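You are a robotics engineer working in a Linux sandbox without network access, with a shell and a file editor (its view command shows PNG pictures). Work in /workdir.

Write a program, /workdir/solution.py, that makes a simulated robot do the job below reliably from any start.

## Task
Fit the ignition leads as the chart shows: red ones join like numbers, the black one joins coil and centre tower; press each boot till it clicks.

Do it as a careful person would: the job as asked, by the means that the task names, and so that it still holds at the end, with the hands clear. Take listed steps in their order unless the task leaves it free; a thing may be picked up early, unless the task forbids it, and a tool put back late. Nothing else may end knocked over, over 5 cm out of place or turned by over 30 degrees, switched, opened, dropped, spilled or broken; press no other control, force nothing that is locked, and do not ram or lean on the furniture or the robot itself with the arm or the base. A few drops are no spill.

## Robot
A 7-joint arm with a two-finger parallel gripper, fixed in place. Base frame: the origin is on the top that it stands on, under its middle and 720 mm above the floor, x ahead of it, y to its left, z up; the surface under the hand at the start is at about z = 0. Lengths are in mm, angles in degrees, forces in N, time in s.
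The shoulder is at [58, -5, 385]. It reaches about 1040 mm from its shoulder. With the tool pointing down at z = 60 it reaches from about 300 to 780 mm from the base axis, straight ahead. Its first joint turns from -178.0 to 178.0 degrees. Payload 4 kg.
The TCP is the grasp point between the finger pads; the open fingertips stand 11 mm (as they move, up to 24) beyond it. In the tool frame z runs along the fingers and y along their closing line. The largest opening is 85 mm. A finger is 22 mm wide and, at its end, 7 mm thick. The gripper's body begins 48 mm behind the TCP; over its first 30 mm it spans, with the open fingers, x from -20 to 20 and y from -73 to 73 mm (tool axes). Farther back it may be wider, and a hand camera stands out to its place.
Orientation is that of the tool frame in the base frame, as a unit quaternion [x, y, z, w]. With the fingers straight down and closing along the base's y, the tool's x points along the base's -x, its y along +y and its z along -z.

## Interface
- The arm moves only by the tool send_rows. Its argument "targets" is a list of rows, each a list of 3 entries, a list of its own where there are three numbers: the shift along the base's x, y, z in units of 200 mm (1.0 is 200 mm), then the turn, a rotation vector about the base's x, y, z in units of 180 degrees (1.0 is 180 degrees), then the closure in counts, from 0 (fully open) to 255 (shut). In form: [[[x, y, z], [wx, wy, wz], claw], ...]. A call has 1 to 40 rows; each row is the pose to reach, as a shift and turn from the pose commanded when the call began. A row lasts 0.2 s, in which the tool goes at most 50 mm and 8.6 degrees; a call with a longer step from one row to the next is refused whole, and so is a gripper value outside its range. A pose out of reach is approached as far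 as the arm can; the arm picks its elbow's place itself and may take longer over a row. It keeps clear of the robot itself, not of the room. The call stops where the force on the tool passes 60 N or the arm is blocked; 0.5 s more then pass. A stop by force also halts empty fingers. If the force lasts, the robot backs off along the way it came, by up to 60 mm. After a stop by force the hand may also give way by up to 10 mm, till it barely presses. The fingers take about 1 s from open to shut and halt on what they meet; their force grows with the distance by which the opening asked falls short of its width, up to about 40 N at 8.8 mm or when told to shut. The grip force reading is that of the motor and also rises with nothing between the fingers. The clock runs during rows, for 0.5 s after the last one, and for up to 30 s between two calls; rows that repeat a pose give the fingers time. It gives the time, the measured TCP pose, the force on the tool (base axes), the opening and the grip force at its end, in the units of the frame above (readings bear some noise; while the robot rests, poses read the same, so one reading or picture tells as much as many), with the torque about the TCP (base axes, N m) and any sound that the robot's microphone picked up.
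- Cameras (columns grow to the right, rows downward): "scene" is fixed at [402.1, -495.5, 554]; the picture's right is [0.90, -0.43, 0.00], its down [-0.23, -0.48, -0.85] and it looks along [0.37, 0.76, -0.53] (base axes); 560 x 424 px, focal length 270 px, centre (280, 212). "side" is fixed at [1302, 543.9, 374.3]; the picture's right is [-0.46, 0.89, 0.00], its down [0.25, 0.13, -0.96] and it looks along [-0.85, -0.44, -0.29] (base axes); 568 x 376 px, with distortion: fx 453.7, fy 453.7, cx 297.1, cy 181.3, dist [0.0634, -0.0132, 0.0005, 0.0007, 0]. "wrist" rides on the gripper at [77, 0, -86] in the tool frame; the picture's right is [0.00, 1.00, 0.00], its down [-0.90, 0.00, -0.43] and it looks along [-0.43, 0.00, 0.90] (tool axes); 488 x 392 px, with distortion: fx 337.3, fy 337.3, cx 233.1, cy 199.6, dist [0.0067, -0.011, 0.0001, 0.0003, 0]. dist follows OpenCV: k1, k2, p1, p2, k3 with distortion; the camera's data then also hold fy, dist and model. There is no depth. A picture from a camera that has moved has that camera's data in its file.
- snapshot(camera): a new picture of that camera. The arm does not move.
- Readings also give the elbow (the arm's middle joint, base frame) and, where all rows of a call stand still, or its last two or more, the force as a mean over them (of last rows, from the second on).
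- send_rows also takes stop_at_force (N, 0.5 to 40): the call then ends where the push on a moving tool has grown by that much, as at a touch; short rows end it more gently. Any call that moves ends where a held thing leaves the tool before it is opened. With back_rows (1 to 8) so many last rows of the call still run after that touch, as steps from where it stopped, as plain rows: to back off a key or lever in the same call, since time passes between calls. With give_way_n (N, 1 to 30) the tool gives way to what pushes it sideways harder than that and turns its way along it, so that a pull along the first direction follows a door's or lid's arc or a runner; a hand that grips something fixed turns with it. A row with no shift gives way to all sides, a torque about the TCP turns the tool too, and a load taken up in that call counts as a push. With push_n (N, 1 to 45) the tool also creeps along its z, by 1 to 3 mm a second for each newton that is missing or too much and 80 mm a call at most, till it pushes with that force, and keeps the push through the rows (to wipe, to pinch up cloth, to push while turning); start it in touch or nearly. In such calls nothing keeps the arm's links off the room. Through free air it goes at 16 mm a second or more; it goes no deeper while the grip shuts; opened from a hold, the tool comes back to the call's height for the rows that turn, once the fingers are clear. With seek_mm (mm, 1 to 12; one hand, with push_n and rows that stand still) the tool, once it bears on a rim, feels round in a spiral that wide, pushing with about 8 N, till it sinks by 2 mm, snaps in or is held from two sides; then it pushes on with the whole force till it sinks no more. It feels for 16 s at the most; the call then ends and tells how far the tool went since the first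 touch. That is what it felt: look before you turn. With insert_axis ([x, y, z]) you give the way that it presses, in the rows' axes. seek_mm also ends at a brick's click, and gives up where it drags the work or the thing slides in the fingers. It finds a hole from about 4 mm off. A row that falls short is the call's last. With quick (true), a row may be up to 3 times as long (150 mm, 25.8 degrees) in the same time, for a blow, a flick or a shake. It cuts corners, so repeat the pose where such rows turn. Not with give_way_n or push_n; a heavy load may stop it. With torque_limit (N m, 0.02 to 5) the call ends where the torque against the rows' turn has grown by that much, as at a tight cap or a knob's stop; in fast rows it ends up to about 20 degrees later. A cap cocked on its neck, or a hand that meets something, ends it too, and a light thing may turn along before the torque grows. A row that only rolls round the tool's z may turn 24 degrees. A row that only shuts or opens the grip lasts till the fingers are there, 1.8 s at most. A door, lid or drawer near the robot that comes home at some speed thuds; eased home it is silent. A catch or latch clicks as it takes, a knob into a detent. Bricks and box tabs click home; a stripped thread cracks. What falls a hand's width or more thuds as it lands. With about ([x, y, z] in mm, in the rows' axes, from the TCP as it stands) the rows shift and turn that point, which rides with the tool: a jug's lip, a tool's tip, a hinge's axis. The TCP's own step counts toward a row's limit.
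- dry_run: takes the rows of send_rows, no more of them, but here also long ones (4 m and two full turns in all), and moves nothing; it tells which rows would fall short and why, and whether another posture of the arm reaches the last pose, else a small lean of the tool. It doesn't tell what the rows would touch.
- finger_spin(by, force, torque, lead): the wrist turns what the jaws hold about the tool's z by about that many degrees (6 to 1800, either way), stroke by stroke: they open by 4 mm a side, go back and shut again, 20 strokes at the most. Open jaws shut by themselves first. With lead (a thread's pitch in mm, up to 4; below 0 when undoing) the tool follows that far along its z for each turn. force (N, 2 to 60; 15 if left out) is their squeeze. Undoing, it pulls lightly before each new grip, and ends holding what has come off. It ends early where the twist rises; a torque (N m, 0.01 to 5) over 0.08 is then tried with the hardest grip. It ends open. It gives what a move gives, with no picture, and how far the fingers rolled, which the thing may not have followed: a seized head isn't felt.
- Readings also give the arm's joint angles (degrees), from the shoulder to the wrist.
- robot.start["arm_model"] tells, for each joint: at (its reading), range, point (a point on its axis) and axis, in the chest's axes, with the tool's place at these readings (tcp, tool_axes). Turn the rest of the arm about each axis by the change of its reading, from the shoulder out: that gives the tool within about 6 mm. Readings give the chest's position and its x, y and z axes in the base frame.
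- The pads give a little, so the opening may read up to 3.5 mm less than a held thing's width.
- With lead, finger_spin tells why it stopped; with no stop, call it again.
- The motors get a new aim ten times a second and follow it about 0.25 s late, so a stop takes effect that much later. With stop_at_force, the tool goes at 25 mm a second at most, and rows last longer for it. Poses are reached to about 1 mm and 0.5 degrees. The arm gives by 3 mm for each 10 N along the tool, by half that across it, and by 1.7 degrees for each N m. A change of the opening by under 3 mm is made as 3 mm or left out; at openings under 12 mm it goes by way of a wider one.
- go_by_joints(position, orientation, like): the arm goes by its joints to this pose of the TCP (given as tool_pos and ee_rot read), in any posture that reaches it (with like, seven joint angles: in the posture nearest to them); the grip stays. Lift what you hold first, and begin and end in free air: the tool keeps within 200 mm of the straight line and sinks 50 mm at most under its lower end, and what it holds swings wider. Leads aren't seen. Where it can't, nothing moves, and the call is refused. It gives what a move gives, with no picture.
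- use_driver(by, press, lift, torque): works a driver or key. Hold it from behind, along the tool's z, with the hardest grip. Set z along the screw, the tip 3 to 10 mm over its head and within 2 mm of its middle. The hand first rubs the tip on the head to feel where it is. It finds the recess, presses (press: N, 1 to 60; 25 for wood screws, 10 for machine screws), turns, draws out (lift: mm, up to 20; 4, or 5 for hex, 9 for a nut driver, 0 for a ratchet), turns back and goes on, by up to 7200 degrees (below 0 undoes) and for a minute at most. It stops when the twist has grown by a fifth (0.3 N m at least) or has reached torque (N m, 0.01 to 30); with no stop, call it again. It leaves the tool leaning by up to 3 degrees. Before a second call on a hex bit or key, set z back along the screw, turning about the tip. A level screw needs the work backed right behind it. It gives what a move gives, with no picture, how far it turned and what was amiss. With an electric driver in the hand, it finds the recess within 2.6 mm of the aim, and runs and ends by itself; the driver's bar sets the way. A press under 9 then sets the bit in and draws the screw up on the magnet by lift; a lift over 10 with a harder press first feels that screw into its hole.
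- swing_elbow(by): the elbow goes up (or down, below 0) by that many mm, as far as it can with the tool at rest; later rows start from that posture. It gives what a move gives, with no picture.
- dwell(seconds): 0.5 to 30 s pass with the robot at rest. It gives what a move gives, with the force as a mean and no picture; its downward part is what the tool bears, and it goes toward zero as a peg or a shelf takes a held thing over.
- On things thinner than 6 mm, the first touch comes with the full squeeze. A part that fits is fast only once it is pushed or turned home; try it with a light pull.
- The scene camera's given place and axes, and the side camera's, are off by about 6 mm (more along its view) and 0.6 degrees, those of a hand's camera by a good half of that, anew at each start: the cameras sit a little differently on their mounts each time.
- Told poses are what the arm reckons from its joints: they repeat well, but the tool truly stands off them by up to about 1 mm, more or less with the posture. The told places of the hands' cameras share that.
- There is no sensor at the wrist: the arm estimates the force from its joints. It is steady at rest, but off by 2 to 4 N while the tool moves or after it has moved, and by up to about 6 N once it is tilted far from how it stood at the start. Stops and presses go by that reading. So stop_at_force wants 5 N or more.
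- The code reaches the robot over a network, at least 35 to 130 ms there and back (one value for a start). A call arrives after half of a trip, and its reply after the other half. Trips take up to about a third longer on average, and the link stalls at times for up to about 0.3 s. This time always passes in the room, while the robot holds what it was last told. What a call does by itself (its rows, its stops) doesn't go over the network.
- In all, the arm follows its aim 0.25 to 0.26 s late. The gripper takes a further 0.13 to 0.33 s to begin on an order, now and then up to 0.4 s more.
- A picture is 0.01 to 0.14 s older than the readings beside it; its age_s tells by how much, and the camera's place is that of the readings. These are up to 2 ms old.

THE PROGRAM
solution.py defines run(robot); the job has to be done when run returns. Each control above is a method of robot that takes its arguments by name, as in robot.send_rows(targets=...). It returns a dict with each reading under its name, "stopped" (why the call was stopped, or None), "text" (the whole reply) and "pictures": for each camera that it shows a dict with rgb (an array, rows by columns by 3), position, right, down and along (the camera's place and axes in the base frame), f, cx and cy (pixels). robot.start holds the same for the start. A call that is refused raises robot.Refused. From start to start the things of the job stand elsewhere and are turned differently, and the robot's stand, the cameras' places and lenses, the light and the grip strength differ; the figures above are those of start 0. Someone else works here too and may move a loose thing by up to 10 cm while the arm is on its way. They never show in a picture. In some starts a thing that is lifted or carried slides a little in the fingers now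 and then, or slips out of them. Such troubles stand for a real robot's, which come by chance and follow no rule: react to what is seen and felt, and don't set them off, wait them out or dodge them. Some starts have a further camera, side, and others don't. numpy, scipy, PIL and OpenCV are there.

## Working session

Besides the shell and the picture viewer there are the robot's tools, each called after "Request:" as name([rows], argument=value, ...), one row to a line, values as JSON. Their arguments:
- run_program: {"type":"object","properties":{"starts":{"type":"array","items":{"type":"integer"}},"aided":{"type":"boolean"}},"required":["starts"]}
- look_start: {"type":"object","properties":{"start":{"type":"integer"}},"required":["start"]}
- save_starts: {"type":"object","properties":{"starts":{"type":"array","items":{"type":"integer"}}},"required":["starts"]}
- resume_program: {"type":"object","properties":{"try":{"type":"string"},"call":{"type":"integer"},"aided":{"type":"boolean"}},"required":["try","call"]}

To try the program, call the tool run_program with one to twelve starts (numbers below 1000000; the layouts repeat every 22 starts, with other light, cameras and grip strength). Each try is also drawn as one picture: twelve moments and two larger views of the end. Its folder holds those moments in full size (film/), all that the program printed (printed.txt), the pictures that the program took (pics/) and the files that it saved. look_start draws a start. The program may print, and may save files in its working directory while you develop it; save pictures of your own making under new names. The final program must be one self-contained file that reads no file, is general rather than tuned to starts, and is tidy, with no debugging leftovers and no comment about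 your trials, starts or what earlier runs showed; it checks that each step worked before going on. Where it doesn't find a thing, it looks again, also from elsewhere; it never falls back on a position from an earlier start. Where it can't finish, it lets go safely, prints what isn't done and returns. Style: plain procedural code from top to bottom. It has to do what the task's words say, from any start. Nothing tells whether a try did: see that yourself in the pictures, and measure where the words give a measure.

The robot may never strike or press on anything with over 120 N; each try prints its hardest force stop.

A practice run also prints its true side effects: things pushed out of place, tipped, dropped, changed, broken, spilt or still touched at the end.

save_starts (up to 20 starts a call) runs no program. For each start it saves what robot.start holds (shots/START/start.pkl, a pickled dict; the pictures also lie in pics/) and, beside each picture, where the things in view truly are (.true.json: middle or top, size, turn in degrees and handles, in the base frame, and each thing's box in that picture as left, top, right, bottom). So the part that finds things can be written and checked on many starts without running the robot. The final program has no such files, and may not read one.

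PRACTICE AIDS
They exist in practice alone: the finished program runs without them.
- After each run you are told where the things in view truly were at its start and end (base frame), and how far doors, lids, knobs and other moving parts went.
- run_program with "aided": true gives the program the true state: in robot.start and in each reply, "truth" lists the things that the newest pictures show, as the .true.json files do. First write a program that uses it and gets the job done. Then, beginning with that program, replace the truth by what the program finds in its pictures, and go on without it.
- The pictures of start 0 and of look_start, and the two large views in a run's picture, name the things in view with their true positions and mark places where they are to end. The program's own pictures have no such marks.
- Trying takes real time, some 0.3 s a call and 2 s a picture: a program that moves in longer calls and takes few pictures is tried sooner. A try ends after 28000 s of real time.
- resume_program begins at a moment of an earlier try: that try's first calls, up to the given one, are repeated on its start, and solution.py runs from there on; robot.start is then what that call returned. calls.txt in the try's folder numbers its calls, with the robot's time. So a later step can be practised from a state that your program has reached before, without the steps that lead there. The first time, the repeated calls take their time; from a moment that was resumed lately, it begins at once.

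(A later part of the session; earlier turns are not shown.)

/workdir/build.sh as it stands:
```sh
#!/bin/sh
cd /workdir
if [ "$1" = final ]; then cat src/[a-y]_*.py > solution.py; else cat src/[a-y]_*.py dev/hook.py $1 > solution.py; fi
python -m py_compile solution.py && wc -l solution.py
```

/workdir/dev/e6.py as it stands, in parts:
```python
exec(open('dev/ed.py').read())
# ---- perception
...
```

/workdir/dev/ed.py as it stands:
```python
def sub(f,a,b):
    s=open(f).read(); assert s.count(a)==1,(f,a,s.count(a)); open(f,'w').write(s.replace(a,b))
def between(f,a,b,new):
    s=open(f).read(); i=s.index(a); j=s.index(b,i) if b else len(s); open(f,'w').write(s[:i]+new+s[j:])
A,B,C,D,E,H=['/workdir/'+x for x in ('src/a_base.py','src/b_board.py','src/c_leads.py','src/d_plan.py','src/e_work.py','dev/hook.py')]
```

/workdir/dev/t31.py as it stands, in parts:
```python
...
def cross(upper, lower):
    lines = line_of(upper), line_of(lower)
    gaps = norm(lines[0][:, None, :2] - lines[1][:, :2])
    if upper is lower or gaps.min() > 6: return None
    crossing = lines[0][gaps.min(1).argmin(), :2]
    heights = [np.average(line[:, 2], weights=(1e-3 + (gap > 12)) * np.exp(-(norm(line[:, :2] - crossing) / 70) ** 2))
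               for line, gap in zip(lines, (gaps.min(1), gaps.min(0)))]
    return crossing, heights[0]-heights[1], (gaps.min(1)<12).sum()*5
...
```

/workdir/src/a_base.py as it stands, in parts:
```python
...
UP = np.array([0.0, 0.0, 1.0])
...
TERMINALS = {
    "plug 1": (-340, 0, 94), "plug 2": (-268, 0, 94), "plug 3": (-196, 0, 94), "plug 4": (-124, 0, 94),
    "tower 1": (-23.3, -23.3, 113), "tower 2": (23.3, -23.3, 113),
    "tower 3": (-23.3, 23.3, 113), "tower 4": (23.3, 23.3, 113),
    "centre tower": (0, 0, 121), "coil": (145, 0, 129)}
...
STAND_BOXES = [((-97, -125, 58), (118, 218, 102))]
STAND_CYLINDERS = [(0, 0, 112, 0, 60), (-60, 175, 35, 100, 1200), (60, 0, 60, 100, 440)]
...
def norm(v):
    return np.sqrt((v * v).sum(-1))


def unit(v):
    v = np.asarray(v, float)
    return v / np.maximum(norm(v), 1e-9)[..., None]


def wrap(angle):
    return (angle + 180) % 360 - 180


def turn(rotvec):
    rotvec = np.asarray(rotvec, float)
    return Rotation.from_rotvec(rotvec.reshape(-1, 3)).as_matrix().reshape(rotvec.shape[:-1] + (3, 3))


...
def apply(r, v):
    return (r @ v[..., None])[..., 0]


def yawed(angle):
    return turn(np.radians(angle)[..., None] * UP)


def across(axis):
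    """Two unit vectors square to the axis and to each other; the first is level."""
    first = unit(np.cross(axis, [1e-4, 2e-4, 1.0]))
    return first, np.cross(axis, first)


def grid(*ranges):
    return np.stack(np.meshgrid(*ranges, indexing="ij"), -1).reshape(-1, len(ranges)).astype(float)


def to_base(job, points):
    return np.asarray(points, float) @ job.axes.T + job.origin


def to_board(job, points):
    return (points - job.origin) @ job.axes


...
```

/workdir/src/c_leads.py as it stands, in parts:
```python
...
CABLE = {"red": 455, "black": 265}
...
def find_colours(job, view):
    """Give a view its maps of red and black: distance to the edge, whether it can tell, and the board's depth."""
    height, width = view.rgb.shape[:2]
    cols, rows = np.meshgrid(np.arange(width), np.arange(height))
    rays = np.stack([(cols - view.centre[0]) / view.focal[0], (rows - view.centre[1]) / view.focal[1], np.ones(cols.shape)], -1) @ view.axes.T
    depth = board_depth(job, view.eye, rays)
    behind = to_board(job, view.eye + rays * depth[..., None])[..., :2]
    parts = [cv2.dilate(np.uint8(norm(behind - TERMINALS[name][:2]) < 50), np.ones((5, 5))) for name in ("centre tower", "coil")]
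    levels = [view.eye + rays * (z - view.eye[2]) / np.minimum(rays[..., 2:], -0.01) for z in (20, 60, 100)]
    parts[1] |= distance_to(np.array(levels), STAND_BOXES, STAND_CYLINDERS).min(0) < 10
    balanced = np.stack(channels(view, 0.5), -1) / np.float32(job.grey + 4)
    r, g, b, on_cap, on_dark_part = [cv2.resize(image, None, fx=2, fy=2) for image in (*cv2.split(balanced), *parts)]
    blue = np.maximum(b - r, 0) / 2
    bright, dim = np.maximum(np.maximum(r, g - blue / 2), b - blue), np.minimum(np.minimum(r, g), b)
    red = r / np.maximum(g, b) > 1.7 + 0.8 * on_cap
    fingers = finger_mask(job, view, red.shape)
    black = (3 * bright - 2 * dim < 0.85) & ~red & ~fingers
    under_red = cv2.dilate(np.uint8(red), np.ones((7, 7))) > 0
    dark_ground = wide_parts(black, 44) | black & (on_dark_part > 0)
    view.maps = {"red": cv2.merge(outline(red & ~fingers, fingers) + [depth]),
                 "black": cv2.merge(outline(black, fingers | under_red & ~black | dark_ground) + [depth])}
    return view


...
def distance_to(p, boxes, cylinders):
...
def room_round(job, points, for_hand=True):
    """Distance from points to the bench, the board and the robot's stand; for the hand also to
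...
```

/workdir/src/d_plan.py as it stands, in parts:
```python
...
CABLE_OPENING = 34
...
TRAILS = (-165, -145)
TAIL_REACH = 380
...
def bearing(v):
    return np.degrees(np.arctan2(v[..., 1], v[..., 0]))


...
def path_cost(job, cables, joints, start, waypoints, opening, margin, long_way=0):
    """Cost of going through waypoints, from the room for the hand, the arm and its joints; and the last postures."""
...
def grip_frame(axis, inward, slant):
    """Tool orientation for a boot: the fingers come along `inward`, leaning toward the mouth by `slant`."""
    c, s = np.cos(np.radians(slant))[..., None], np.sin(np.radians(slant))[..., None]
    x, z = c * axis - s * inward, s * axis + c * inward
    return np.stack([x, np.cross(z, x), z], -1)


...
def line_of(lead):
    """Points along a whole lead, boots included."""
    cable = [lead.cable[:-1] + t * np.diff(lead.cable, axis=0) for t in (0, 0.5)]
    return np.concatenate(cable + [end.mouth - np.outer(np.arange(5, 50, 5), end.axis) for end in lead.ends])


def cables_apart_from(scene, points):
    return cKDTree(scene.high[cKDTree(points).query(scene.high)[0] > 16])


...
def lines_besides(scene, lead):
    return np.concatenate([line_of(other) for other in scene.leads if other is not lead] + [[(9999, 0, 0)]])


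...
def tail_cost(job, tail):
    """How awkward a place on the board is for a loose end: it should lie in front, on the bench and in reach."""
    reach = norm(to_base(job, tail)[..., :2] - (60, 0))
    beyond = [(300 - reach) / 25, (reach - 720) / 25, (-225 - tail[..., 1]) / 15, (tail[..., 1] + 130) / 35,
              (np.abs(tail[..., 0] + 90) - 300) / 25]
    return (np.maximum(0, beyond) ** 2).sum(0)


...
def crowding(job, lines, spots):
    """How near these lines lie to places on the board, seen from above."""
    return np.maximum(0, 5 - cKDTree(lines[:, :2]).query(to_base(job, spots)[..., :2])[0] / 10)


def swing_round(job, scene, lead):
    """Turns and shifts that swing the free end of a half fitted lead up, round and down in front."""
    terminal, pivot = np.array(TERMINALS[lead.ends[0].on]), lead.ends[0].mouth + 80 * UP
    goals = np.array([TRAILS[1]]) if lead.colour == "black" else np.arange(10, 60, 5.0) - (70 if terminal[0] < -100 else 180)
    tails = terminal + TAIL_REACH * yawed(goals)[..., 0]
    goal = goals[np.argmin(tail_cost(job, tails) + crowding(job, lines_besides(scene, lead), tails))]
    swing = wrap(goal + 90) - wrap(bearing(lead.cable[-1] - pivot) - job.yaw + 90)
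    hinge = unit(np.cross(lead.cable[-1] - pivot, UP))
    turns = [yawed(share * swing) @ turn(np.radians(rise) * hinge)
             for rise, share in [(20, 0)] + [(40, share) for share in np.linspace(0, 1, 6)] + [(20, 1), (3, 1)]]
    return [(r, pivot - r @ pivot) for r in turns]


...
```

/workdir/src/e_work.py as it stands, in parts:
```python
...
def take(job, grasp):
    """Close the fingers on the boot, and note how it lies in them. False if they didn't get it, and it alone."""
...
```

View /workdir/m.png

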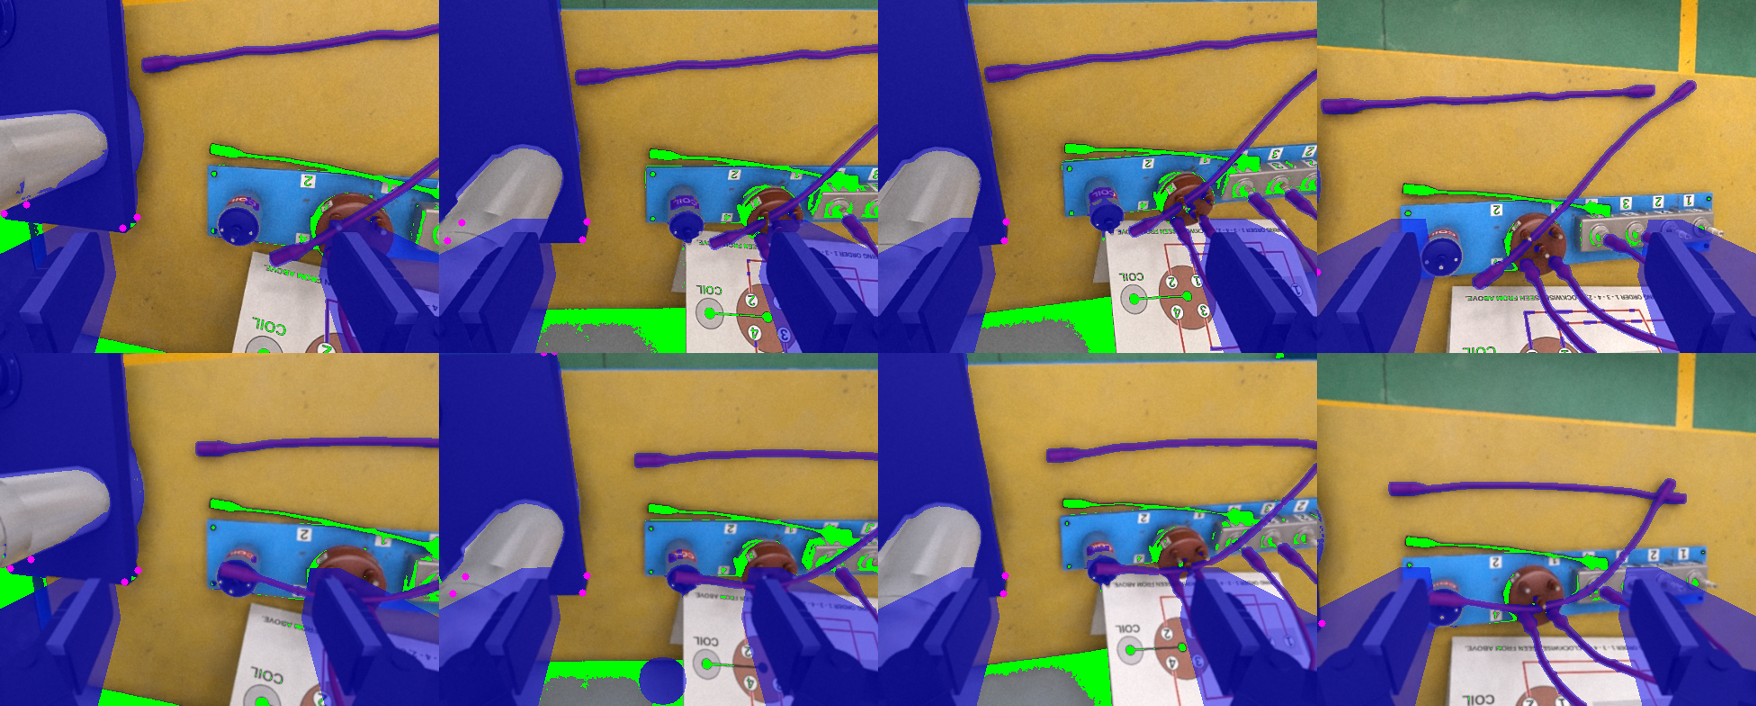

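```bash
cd /workdir; cat > dev/e7.py <<'EOF'
exec(open('dev/ed.py').read())
sub(C,'''    parts[1] |= distance_to(np.array(levels), STAND_BOXES, STAND_CYLINDERS).min(0) < 10
''','''    parts[1] |= (distance_to(np.array(levels), STAND_BOXES, STAND_CYLINDERS).min(0) < 10) | (to_board(job, levels[0])[..., 1] > 240)
''')
between(D,"def swing_round(",None,'''def swing_round(job, scene, lead, p, r):
    """From grips on its cable, poses that swing the free end of a half fitted lead up, round and down in front."""
    terminal, pivot = np.array(TERMINALS[lead.ends[0].on]), lead.ends[0].mouth + 80 * UP
    goals = np.array([TRAILS[1]]) if lead.colour == "black" else np.arange(10, 60, 5.0) - (70 if terminal[0] < -100 else 180)
    tails = terminal + TAIL_REACH * yawed(goals)[..., 0]
    goal = goals[np.argmin(tail_cost(job, tails) + crowding(job, lines_besides(scene, lead), tails))]
    swing = wrap(goal + 90) - wrap(bearing(lead.cable[-1] - pivot) - job.yaw + 90)
    hinge = unit(np.cross(lead.cable[-1] - pivot, UP))
    turns = [yawed(share * swing) @ turn(np.radians(rise) * hinge)
             for rise, share in [(20, 0)] + [(40, share) for share in np.linspace(0, 1, 6)] + [(20, 1), (3, 1)]]
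    return [(pivot + (p - pivot) @ turned.T, turned @ r) for turned in turns]


def free_strip(job, scene, lead, wanted):
    """Middle and bearing of a new place for a loose lead: its boots lie free there, and clear of the wanted lead."""
    u, v, angle = grid(np.arange(-230, 1, 15), np.arange(-220, -109, 10), np.arange(-12, 13, 4)).T
    middles = np.c_[u, v, 0 * u]
    lines = middles + np.multiply.outer(np.linspace(-1, 1, 19) * (CABLE[lead.colour] / 2 + 40), yawed(angle)[..., 0])
    crowded = crowding(job, lines_besides(scene, lead), lines)
    cost = tail_cost(job, lines[[0, -1]]).sum(0) + crowded[[0, 1, -2, -1]].sum(0) / 2 + crowded.mean(0) + (angle / 10) ** 2
    if wanted and wanted is not lead:
        cost += 1.5 * crowding(job, line_of(wanted), lines).max(0) ** 2
    k = np.argmin(cost + 9 * (norm(to_base(job, middles) - lead.cable[len(lead.cable) // 2]) < 40))
    return to_base(job, middles[k]), job.yaw + angle[k]


def lay_out(job, scene, lead, wanted, p, r, share, axis, slant):
    """From grips on its cable, poses that lift a loose lead and lay it on a free strip of the bench."""
    middle, heading = free_strip(job, scene, lead, wanted)
    chord = unit((lead.cable[-1] - lead.cable[0]) * (1, 1, 0))
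    turned = yawed(wrap(2 * (heading - bearing(chord))) / 2)
    down_r = grip_frame(unit(axis * (1, 1, 0)) @ turned.T, -UP, slant)
    down = middle + np.outer((share - 0.5) * CABLE[lead.colour], turned @ chord) - 20 * down_r[..., 2] + 16 * UP
    return [(p + 70 * UP, r), (np.c_[down[:, :2], p[:, 2] + 70], down_r), (down, down_r)]


def plan_move(job, scene, lead, wanted):
    """How to take a lead by its cable and bring it out of the wanted one's way, to where its boots are easy to take."""
    if lead.ends[0].on:
        best_share, shares, rolls = 0.65, (0.5, 0.6, 0.7), np.arange(-75, 76, 25)
    else:
        best_share, shares, rolls = 0.5, np.arange(0.15, 0.86, 0.07), (-40, -12, 0, 12, 40)
    share, roll, slant, sign = grid(shares, rolls, (-40, -20, 0, 20, 40), (-1, 1)).T
    k = np.int32(share * len(lead.cable))
    axis = unit(lead.cable[k + 3] - lead.cable[k - 3]) * sign[:, None]
    first, second = across(axis)
    inward = np.sin(np.radians(roll))[:, None] * first + np.cos(np.radians(roll))[:, None] * second
    r = grip_frame(axis, inward, slant)
    lying = np.minimum(room_round(job, lead.cable[k], for_hand=False), lead.cable[k, 2]) < 14
    p = lead.cable[k] - apply(r, np.where(lying[:, None], np.outer(slant, (-0.22, 0, 0)) + (0, 0, 20.5), (0, 0, 8)))
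    way = [(p - 130 * r[..., 2], r), (p, r)]
    way += swing_round(job, scene, lead, p, r) if lead.ends[0].on else lay_out(job, scene, lead, wanted, p, r, share, axis, slant)
    way.append((way[-1][0] - 110 * way[-1][1][..., 2], way[-1][1]))
    cost = path_cost(job, cables_apart_from(scene, line_of(lead)), job.joints, (job.p, job.r), way, CABLE_OPENING, 1)[0]
    cost += 20 * np.abs(share - best_share) + (roll / 50) ** 2 + (slant / 25) ** 2 + 30 * np.maximum(0, r[:, 2, 2] + 0.4)
    cost += 3 * crowding(job, lines_besides(scene, lead), to_board(job, lead.cable[k])) * lying
    best = cost.argmin()
    return SimpleNamespace(way=[(p[best], r[best]) for p, r in way], cost=cost[best])
''')
EOF
python dev/e7.py && ./build.sh; cd dev; export OMP_NUM_THREADS=1 OPENBLAS_NUM_THREADS=1; python t36.py "[('021_start144',[1,4,5]),('021_start166',[5,6,7]),('021_start153',[4,5,6]),('019_start56',[2,3])]"
```

```text
1509 solution.py
021_start144 1 views 4 high 538 all seen True ['red -296', 'red 16', 'red 18', 'red 31', 'black 54'] 3.3s
     tower 4 mouth [ 123. -181.   10.] slant 45 roll -12 depth 6.5 open 30 head 50 trail -171 e0 long 0 grasp 12.4 cost 34.4
     move in way red cost 6.2 grip [  19. -139.   26.] z [ 0.3  0.1 -0.9] end [  -5. -229.   35.]
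021_start144 4 views 4 high 1323 all seen False ['red 26', 'red 192', 'black 61'] 2.8s
     centre tower mouth [203. -90.   8.] slant 25 roll -12 depth 4.5 open 30 head 70 trail -165 e1 long 0 grasp 37.9 cost 112.4
     move in way red cost 4.8 grip [-180.  -62.   45.] z [-0.3  0.6 -0.7] end [-220. -213.   36.]
021_start144 5 views 7 high 1260 all seen True ['red 29', 'red 100', 'black 64'] 4.6s
     centre tower mouth [203. -90.   8.] slant 35 roll -12 depth 4.5 open 30 head 70 trail -165 e1 long 0 grasp 17.0 cost 32.6
     move in way red cost 1.9 grip [-79.  -1.  84.] z [ 0.1  0.2 -1. ] end [ -93. -222.   36.]
021_start166 5 views 4 high 851 all seen True ['red -335', 'red 1', 'red 17', 'black 27'] 4.0s
     tower 3 mouth [ 155. -171.    9.] slant 35 roll -12 depth 4.5 open 23 head 60 trail -172 e0 long 0 grasp 30.2 cost 38.5
     move in way red cost 0.8 grip [ -94. -193.   24.] z [-0. -0. -1.] end [-140. -170.   36.]
021_start166 6 views 4 high 1220 all seen True ['red -5', 'red 42', 'black 27'] 3.4s
     centre tower mouth [203. -90.   8.] slant 25 roll -12 depth 4.5 open 30 head 70 trail -165 e1 long 0 grasp 38.4 cost 114.9
     move in way red cost 0.0 grip [-118. -120.   50.] z [ 0.3  0.2 -0.9] end [-125. -160.   36.]
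021_start166 7 views 7 high 1227 all seen True ['red 2', 'red 39', 'black 60'] 4.4s
     centre tower mouth [204. -90.   8.] slant 35 roll -12 depth 4.5 open 30 head 70 trail -165 e1 long 0 grasp 45.3 cost 62.9
     move in way red cost 0.0 grip [-114. -118.   52.] z [ 0.3  0.2 -0.9] end [-125. -150.   36.]
021_start153 4 views 4 high 554 all seen True ['red -16', 'red -12', 'red 20', 'black 12'] 4.1s
     plug 3 mouth [-436.  -99.    8.] slant 45 roll -0 depth 6.5 open 30 head 90 trail -23 e0 long 0 grasp 19.6 cost 20.1
     move in way red cost 9.2 grip [ -35. -146.   29.] z [ 0. -0. -1.] end [ -80. -220.   36.]
021_start153 5 views 4 high 1217 all seen True ['red -363', 'red -11', 'red 57', 'black 5'] 3.5s
     tower 3 mouth [ 120. -206.    8.] slant 35 roll -19 depth 6.5 open 30 head 50 trail -172 e0 long 0 grasp 1.2 cost 20.3
     move in way red cost 3.0 grip [-82. -13. 179.] z [-0.2 -0.2 -1. ] end [ -80. -220.   36.]
021_start153 6 views 4 high 1487 all seen True ['red -9', 'red 42', 'black 4'] 2.3s
     centre tower mouth [-133. -100.    8.] slant 15 roll -0 depth 6.5 open 30 head 70 trail -165 e1 long 1 grasp 32.8 cost 47.3
     move in way red cost 3.9 grip [-80.  17. 153.] z [ 0.3  0.7 -0.6] end [-118. -222.   35.]
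019_start56 2 views 7 high 250 all seen True ['red -296', 'red 15', 'red 21', 'red 43', 'black 46'] 5.9s
     tower 4 mouth [ 109. -192.    8.] slant 25 roll -0 depth 6.5 open 30 head 50 trail -171 e0 long 0 grasp 14.5 cost 66.7
     move in way red cost 5.6 grip [  17. -139.   29.] z [ 0.1  0.  -1. ] end [   2. -229.   36.]
019_start56 3 views 4 high 1166 all seen True ['red -5', 'red 12', 'red 73', 'black 37'] 4.3s
     plug 3 mouth [-243. -263.    8.] slant 35 roll 0 depth 6.5 open 30 head 100 trail -23 e0 long 0 grasp 1.0 cost 12.4
     move in way red cost 4.2 grip [-86. -13.  89.] z [-0.   0.7 -0.7] end [ -76. -130.   36.]
```

```bash
cd /workdir && ls && wc -l src/*.py && cat build.sh && cat dev/iss.sh
```

```text
__pycache__
build.sh
dev
m.png
m2.png
m_scene.png
m_side.png
m_wrist.png
mont.py
pics
runs
shots
solution.py
src
start0
truth.txt
  320 src/a_base.py
   66 src/b_board.py
  330 src/c_leads.py
  342 src/d_plan.py
  361 src/e_work.py
 1419 total
#!/bin/sh
cd /workdir
if [ "$1" = final ]; then cat src/[a-y]_*.py > solution.py; else cat src/[a-y]_*.py dev/hook.py $1 > solution.py; fi
python -m py_compile solution.py && wc -l solution.py
#!/bin/sh
for d in runs/$1_start*; do echo "== $d $(tail -1 $d/printed.txt)"; grep -E " ! |take.*False|look_closely.*False|beside|stuck|plan_move|cable grip|lead_in_way|is_bare.*True|plan_fit.*None|cost [0-9]{3}|cost [4-9][0-9]\." $d/dev.txt | sed 's/; the commanded pose is now the measured one//; s/out of reach, approached as far as the arm can: //; s/(1 is at the shoulder)//; s/, cpu [0-9.]*//' | sed "s,; the commanded pose.*got,,; s,the force on the tool changed by as much as was asked,FORCE," | grep -v "joint 4 at" | cut -c1-${2:-200}; done
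```

```bash
cd /workdir && cat src/a_base.py
```

```text
"""Fit four red ignition leads and the black coil lead, pressing each boot on till it clicks.

Lengths are in mm and angles in degrees. Board frame: the origin is on the bench under the middle
of the distributor cap, u runs from the plugs to the coil, v from the front to the chart.
"""
from types import SimpleNamespace

import cv2
import numpy as np
from scipy.optimize import least_squares
from scipy.spatial import cKDTree
from scipy.spatial.transform import Rotation

UP = np.array([0.0, 0.0, 1.0])
TOOL_DOWN = np.diag([1.0, -1.0, -1.0])

# The engine board, in its own frame.
TERMINALS = {
    "plug 1": (-340, 0, 94), "plug 2": (-268, 0, 94), "plug 3": (-196, 0, 94), "plug 4": (-124, 0, 94),
    "tower 1": (-23.3, -23.3, 113), "tower 2": (23.3, -23.3, 113),
    "tower 3": (-23.3, 23.3, 113), "tower 4": (23.3, 23.3, 113),
    "centre tower": (0, 0, 121), "coil": (145, 0, 129)}
# From the back of the cap to its front, so that no fitted boot stands in the hand's way.
PAIRS = [("tower 4", "plug 4"), ("tower 3", "plug 3"), ("centre tower", "coil"), ("tower 2", "plug 2"), ("tower 1", "plug 1")]
PLATE_TOP = 8.5
LABELS = [(u, -48, 12) for u in (-340, -268, -196, -124)] + [(u, v, 10) for u in (-54.5, 54.5) for v in (-48, 48)]
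BOXES = [((-405, -62, 0), (211, 62, PLATE_TOP)), ((-377, -29, 0), (-89, 29, 42))]
CYLINDERS = [(0, 0, 47, 35, 86), (0, 0, 28, 0, 35), (145, 0, 28, 0, 102)]

# The robot's own stand, in the base frame.
STAND_BOXES = [((-97, -125, 58), (118, 218, 102))]
STAND_CYLINDERS = [(0, 0, 112, 0, 60), (-60, 175, 35, 100, 1200), (60, 0, 60, 100, 440)]


# ---------------------------------------------------------------- geometry

def norm(v):
    return np.sqrt((v * v).sum(-1))


def unit(v):
    v = np.asarray(v, float)
    return v / np.maximum(norm(v), 1e-9)[..., None]


def wrap(angle):
    return (angle + 180) % 360 - 180


def turn(rotvec):
    rotvec = np.asarray(rotvec, float)
    return Rotation.from_rotvec(rotvec.reshape(-1, 3)).as_matrix().reshape(rotvec.shape[:-1] + (3, 3))


def turn_between(r_from, r_to):
    r = r_to @ np.swapaxes(r_from, -1, -2)
    return Rotation.from_matrix(r.reshape(-1, 3, 3)).as_rotvec().reshape(r.shape[:-2] + (3,))


def apply(r, v):
    return (r @ v[..., None])[..., 0]


def yawed(angle):
    return turn(np.radians(angle)[..., None] * UP)


def across(axis):
    """Two unit vectors square to the axis and to each other; the first is level."""
    first = unit(np.cross(axis, [1e-4, 2e-4, 1.0]))
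    return first, np.cross(axis, first)


def grid(*ranges):
    return np.stack(np.meshgrid(*ranges, indexing="ij"), -1).reshape(-1, len(ranges)).astype(float)


def to_base(job, points):
    return np.asarray(points, float) @ job.axes.T + job.origin


def to_board(job, points):
    return (points - job.origin) @ job.axes


def lean_and_roll(r):
    """Split a tool orientation into its lean from straight down and its roll about the vertical."""
    axis = np.cross(-UP, r[..., 2])
    lean = unit(axis) * np.arctan2(norm(axis), -r[..., 2, 2])[..., None]
    x = apply(turn(-lean), r[..., 0])
    return lean, np.degrees(np.arctan2(x[..., 1], x[..., 0]))


def sweep(p0, r0, p1, r1, steps, long_way=0):
    """Poses from one (left out) to another; the steps make the first axis."""
    (lean0, roll0), (lean1, roll1) = lean_and_roll(r0), lean_and_roll(r1)
    roll = wrap(roll1 - roll0)
    roll = roll - 360 * np.sign(roll) * long_way
    shape = np.broadcast_shapes(p0.shape[:-1], p1.shape[:-1], roll.shape)
    t = (np.arange(1, steps + 1) / steps).reshape((-1,) + (1,) * len(shape)) + np.zeros(shape)
    return (p0 + t[..., None] * (p1 - p0),
            turn(lean0 + t[..., None] * (lean1 - lean0)) @ yawed(roll0 + t * roll) @ TOOL_DOWN)


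# ---------------------------------------------------------------- the arm

def read_arm(start):
    model = start["arm_model"]
    chest, axes = np.array(start["chest position"]), unit(model["axis"])
    skews = np.array([np.cross(np.eye(3), a) for a in axes])
    limits = np.array(model["range"])
    limits[1, 0] = -25  # the upper arm is not to lean back toward the wall
    return SimpleNamespace(at=np.array(model["at"]), limits=limits, axes=axes, skews=skews,
                           points=np.array(model["point"]) + chest, tcp=np.array(model["tcp"]) + chest,
                           tool=np.array(model["tool_axes"]).T)


def forward(arm, joints):
    """Tool pose, joint points and joint axes for many postures."""
    change = np.radians(joints - arm.at)[..., None, None]
    turns = np.eye(3) + np.sin(change) * arm.skews + (1 - np.cos(change)) * (arm.skews @ arm.skews)
    r, points, axes = turns[:, 0], [np.broadcast_to(arm.points[0], (len(joints), 3))], [turns[:, 0] @ arm.axes[0]]
    for j in range(1, 7):
        points.append(points[-1] + r @ (arm.points[j] - arm.points[j - 1]))
        axes.append(r @ arm.axes[j])
        r = r @ turns[:, j]
    return points[-1] + r @ (arm.tcp - arm.points[6]), r @ arm.tool, np.stack(points, 1), np.stack(axes, 1)


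def follow(arm, joints, ps, rs):
    """Predict the arm along paths, as it moves its joints least. Gives the last postures, the
    least room to a joint limit or a singularity (below 0 when out of reach) and points on the arm's links."""
    joints = joints + np.zeros((ps.shape[1], 7))
    room, links = np.full(len(joints), 99.0), []
    for p_want, r_want in zip(ps, rs):
        for _ in range(3):
            p, r, points, axes = forward(arm, joints)
            error = np.concatenate([(p_want - p) / 1000, np.cross(r, r_want, axis=1).sum(2) / 2], 1)
            rates = np.concatenate([np.cross(axes, p[:, None] - points) / 1000, axes], 2)
            ease = np.swapaxes(rates, 1, 2) @ rates + 2e-5 * np.eye(6)
            step = apply(rates, np.linalg.solve(ease, error[..., None])[..., 0])
            joints = joints + np.degrees(step / np.maximum(1, np.abs(step).max(1, keepdims=True) / 0.4))
        room = np.minimum(room, np.minimum(joints - arm.limits[:, 0], arm.limits[:, 1] - joints).min(1))
        room = np.minimum(room, 420 * np.sqrt(np.linalg.eigvalsh(ease)[:, 0]) - 5)
        room[norm(error[:, :3]) > 0.006] = -50
        links.append(np.stack([points[:, 2], points[:, 3], (points[:, 3] + points[:, 5]) / 2], 1))
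    return joints, room, np.array(links)


def note_reply(job, reply):
    job.reply = reply
    job.joints = np.array(reply["joint angles"])
    job.at = np.array(reply["tool_pos"])
    job.at_r = Rotation.from_quat(reply["ee_rot"]).as_matrix()
    job.force = np.array(reply.get("mean force", reply["contact_force"]))
    job.heard = "snap" in reply["text"] or "click" in reply["text"]
    if "pop" in reply["text"]:
        job.in_doubt |= job.clicked
    return not reply["stopped"] and "out of reach" not in reply["text"]


def rows_for(job, ps, rs):
    count = float(np.clip(round(254 - 3 * job.opening), 0, 255)) if job.opening > 0 else 255.0
    return [[((p - job.p) / 200).tolist(), (turn_between(job.r, r) / np.pi).tolist(), count] for p, r in zip(ps, rs)]


def send(job, ps, rs, **options):
    """Run through these poses, a row each. False if the arm was stopped or fell short."""
    while len(ps):
        far = np.flatnonzero(norm(turn_between(job.r, rs[:40])) > 2.9)
        n = far[0] if len(far) else min(40, len(ps))
        if not note_reply(job, job.robot.send_rows(targets=rows_for(job, ps[:n], rs[:n]), **options)):
            job.p, job.r = job.at, job.at_r
            return False
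        job.p, job.r, ps, rs = ps[n - 1], rs[n - 1], ps[n:], rs[n:]
    return True


def glide(job, waypoints, pace=1.0, long_way=0, **options):
    """Move through (position, orientation) waypoints at a share of the top speed, and settle."""
    p, r, ps, rs = job.p, job.r, [], []
    for k, (p_next, r_next) in enumerate(waypoints):
        way = long_way if k == 0 else 0
        swing = np.degrees(norm(turn_between(*[np.concatenate([r[None], sweep(p, r, p_next, r_next, 24, way)[1]])[s]
                                               for s in (slice(0, -1), slice(1, None))]))).max() * 24
        leg = sweep(p, r, p_next, r_next, int(max(norm(p_next - p) / 48, swing / 8.3) / pace) + 1, way)
        ps.append(leg[0])
        rs.append(leg[1])
        p, r = p_next, r_next
    return send(job, np.concatenate(ps + [p[None]]), np.concatenate(rs + [r[None]]), **options)


def shift(job, by, pace=1.0, **options):
    return glide(job, [(job.p + by, job.r)], pace, **options)


def set_fingers(job, opening):
    job.opening = opening
    send(job, np.array([job.p] * 2), np.array([job.r] * 2))


# ---------------------------------------------------------------- pictures

def as_view(picture):
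    dist = picture.get("dist")
    return SimpleNamespace(rgb=picture["rgb"], eye=np.array(picture["position"], float),
                           axes=np.stack([picture["right"], picture["down"], picture["along"]], 1),
                           focal=(picture["f"], picture.get("fy", picture["f"])), centre=(picture["cx"], picture["cy"]),
                           dist=[0, 0, 0, 0] if dist is None else [float(k) for k in dist])


def remounted(view, error):
    """The view with its camera shifted (mm) and turned (mrad) in its own axes."""
    return SimpleNamespace(**{**vars(view), "eye": view.eye + view.axes @ error[:3],
                              "axes": view.axes @ turn(error[3:] / 1000)})


def project(view, points, kind=np.float32):
    """Pixel columns, rows and depths of points."""
    local = (points.reshape(-1, 3) - view.eye).astype(kind) @ view.axes.astype(kind)
    depth = np.maximum(local[:, 2], 1e-3)
    x, y = local[:, 0] / depth, local[:, 1] / depth
    k1, k2, p1, p2 = view.dist[:4]
    r2 = np.minimum(x * x + y * y, 2)
    gain = 1 + r2 * (k1 + k2 * r2)
    x, y = x * gain + 2 * p1 * x * y + p2 * (r2 + 2 * x * x), y * gain + p1 * (r2 + 2 * y * y) + 2 * p2 * x * y
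    return [a.reshape(points.shape[:-1]) for a in (view.focal[0] * x + view.centre[0], view.focal[1] * y + view.centre[1], depth)]


def lookup(image, cols, rows, outside=0.0):
    """Values of an image between its pixels."""
    count = cols.size
    maps = np.zeros((2, (count // 1024 + 1) * 1024), np.float32)
    maps[0, :count], maps[1, :count] = cols.ravel(), rows.ravel()
    maps = np.clip(maps, -9, 9999).reshape(2, -1, 1024)
    values = cv2.remap(image, maps[0], maps[1], cv2.INTER_LINEAR, borderValue=(outside,) * 4)
    return values.reshape((-1,) + image.shape[2:])[:count].reshape(cols.shape + image.shape[2:])


def sample(view, image, points, outside=0.0):
    return lookup(image, *project(view, points)[:2], outside)


def ramp(value, zero, one):
    return np.clip((value - zero) / (one - zero), 0, 1)


def channels(view, blur=0.6):
    return cv2.split(cv2.GaussianBlur(view.rgb.astype(np.float32), (0, 0), blur) + 4)


def rough_colours(view):
    """How blue, how yellow and how red or brown each pixel is, from 0 to 1."""
    r, g, b = channels(view)
    return (ramp(b / r, 1.35, 1.75) * ramp(b / g, 1.05, 1.2),
            ramp(g / b, 1.25, 1.5) * ramp(r / g, 0.95, 1.05) * ramp(r / g, 1.9, 1.7),
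            ramp(r / g, 1.55, 1.85) * ramp(g / b, 1.9, 1.6))


def camera_pose(job, eye, target, top):
    """Tool pose that puts the hand camera at eye, looking at target, with `top` up in the picture."""
    along = unit(target - eye)
    right = unit(np.cross(along, top))
    r = np.stack([right, np.cross(along, right), along], -1) @ job.camera_r.T
    return eye - r @ job.camera_p, r


# ---------------------------------------------------------------- finding the board

def search_board(views):
    """Best match of a blue plate with a brown cap on a yellow bench: (score, x, y, yaw)."""
    cell = 8
    xs, ys = np.meshgrid(np.arange(-900, 1100, cell), np.arange(-1000, 1000, cell))
    plane = np.stack([xs, ys, np.full(xs.shape, PLATE_TOP)], -1)
    plate_like, cap_like = 0, 0
    for view in views:
        blue, yellow, brown = rough_colours(view)
        plate_like = plate_like + sample(view, blue - yellow / 2, plane)
        cap_like = cap_like + sample(view, brown, plane + 66 * UP)
    a, b = np.meshgrid(*[np.arange(-56, 57) * cell] * 2)
    disc = np.float32(np.hypot(a, b) < 40)
    cap_like = cv2.filter2D(cap_like, -1, disc / disc.sum())
    best = (-9, 0, 0, 0)
    for yaw in range(0, 360, 3):
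        c, s = np.cos(np.radians(yaw)), np.sin(np.radians(yaw))
        u, v = a * c + b * s, b * c - a * s
        beyond = np.maximum(np.abs(u + 97) - 308, np.abs(v) - 62)
        bare = np.float32((beyond < 0) & ((u > -85) | (np.abs(v) > 30)) & (np.hypot(u, v) > 45))
        rim = np.float32((beyond > 4) & (beyond < 36))
        score = cv2.filter2D(plate_like, -1, bare / bare.sum() - rim / rim.sum()) + 0.6 * cap_like
        k = score.argmax()
        best = max(best, (score.flat[k], xs.flat[k], ys.flat[k], yaw))
    return best


def place_board(job, x, y, yaw):
    job.origin, job.axes, job.yaw = np.array([x, y, 0.0]), yawed(yaw), yaw


def board_depth(job, eye, rays):
    """How far along each ray the first part of the board lies, in lengths of that ray."""
    eye, rays = to_board(job, eye), (rays @ job.axes + 1e-9).astype(np.float32)
    depth = np.full(rays.shape[:-1], 1e5, np.float32)
    flat = (rays[..., :2] ** 2).sum(-1)
    for low, high in BOXES[1:]:
        ends = np.float32(low - eye) / rays, np.float32(high - eye) / rays
        enter, leave = np.minimum(*ends).max(-1), np.maximum(*ends).min(-1)
        depth = np.where((enter < leave) & (enter > 0), np.minimum(depth, enter), depth)
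    for u, v, radius, low, high in CYLINDERS + [(u, v, 6, 0, z) for u, v, z in TERMINALS.values()]:
        offset = np.float32((u, v) - eye[:2])
        middle = rays[..., :2] @ offset / flat
        chord = np.sqrt(np.maximum(middle ** 2 - (offset @ offset - radius ** 2) / flat, 0))
        ends = np.float32(low - eye[2]) / rays[..., 2], np.float32(high - eye[2]) / rays[..., 2]
        enter, leave = np.maximum(middle - chord, np.minimum(*ends)), np.minimum(middle + chord, np.maximum(*ends))
        depth = np.where((enter < leave) & (enter > 0), np.minimum(depth, enter), depth)
    return depth


def hidden(job, view, points):
    return board_depth(job, view.eye, points - view.eye) < 0.99
```

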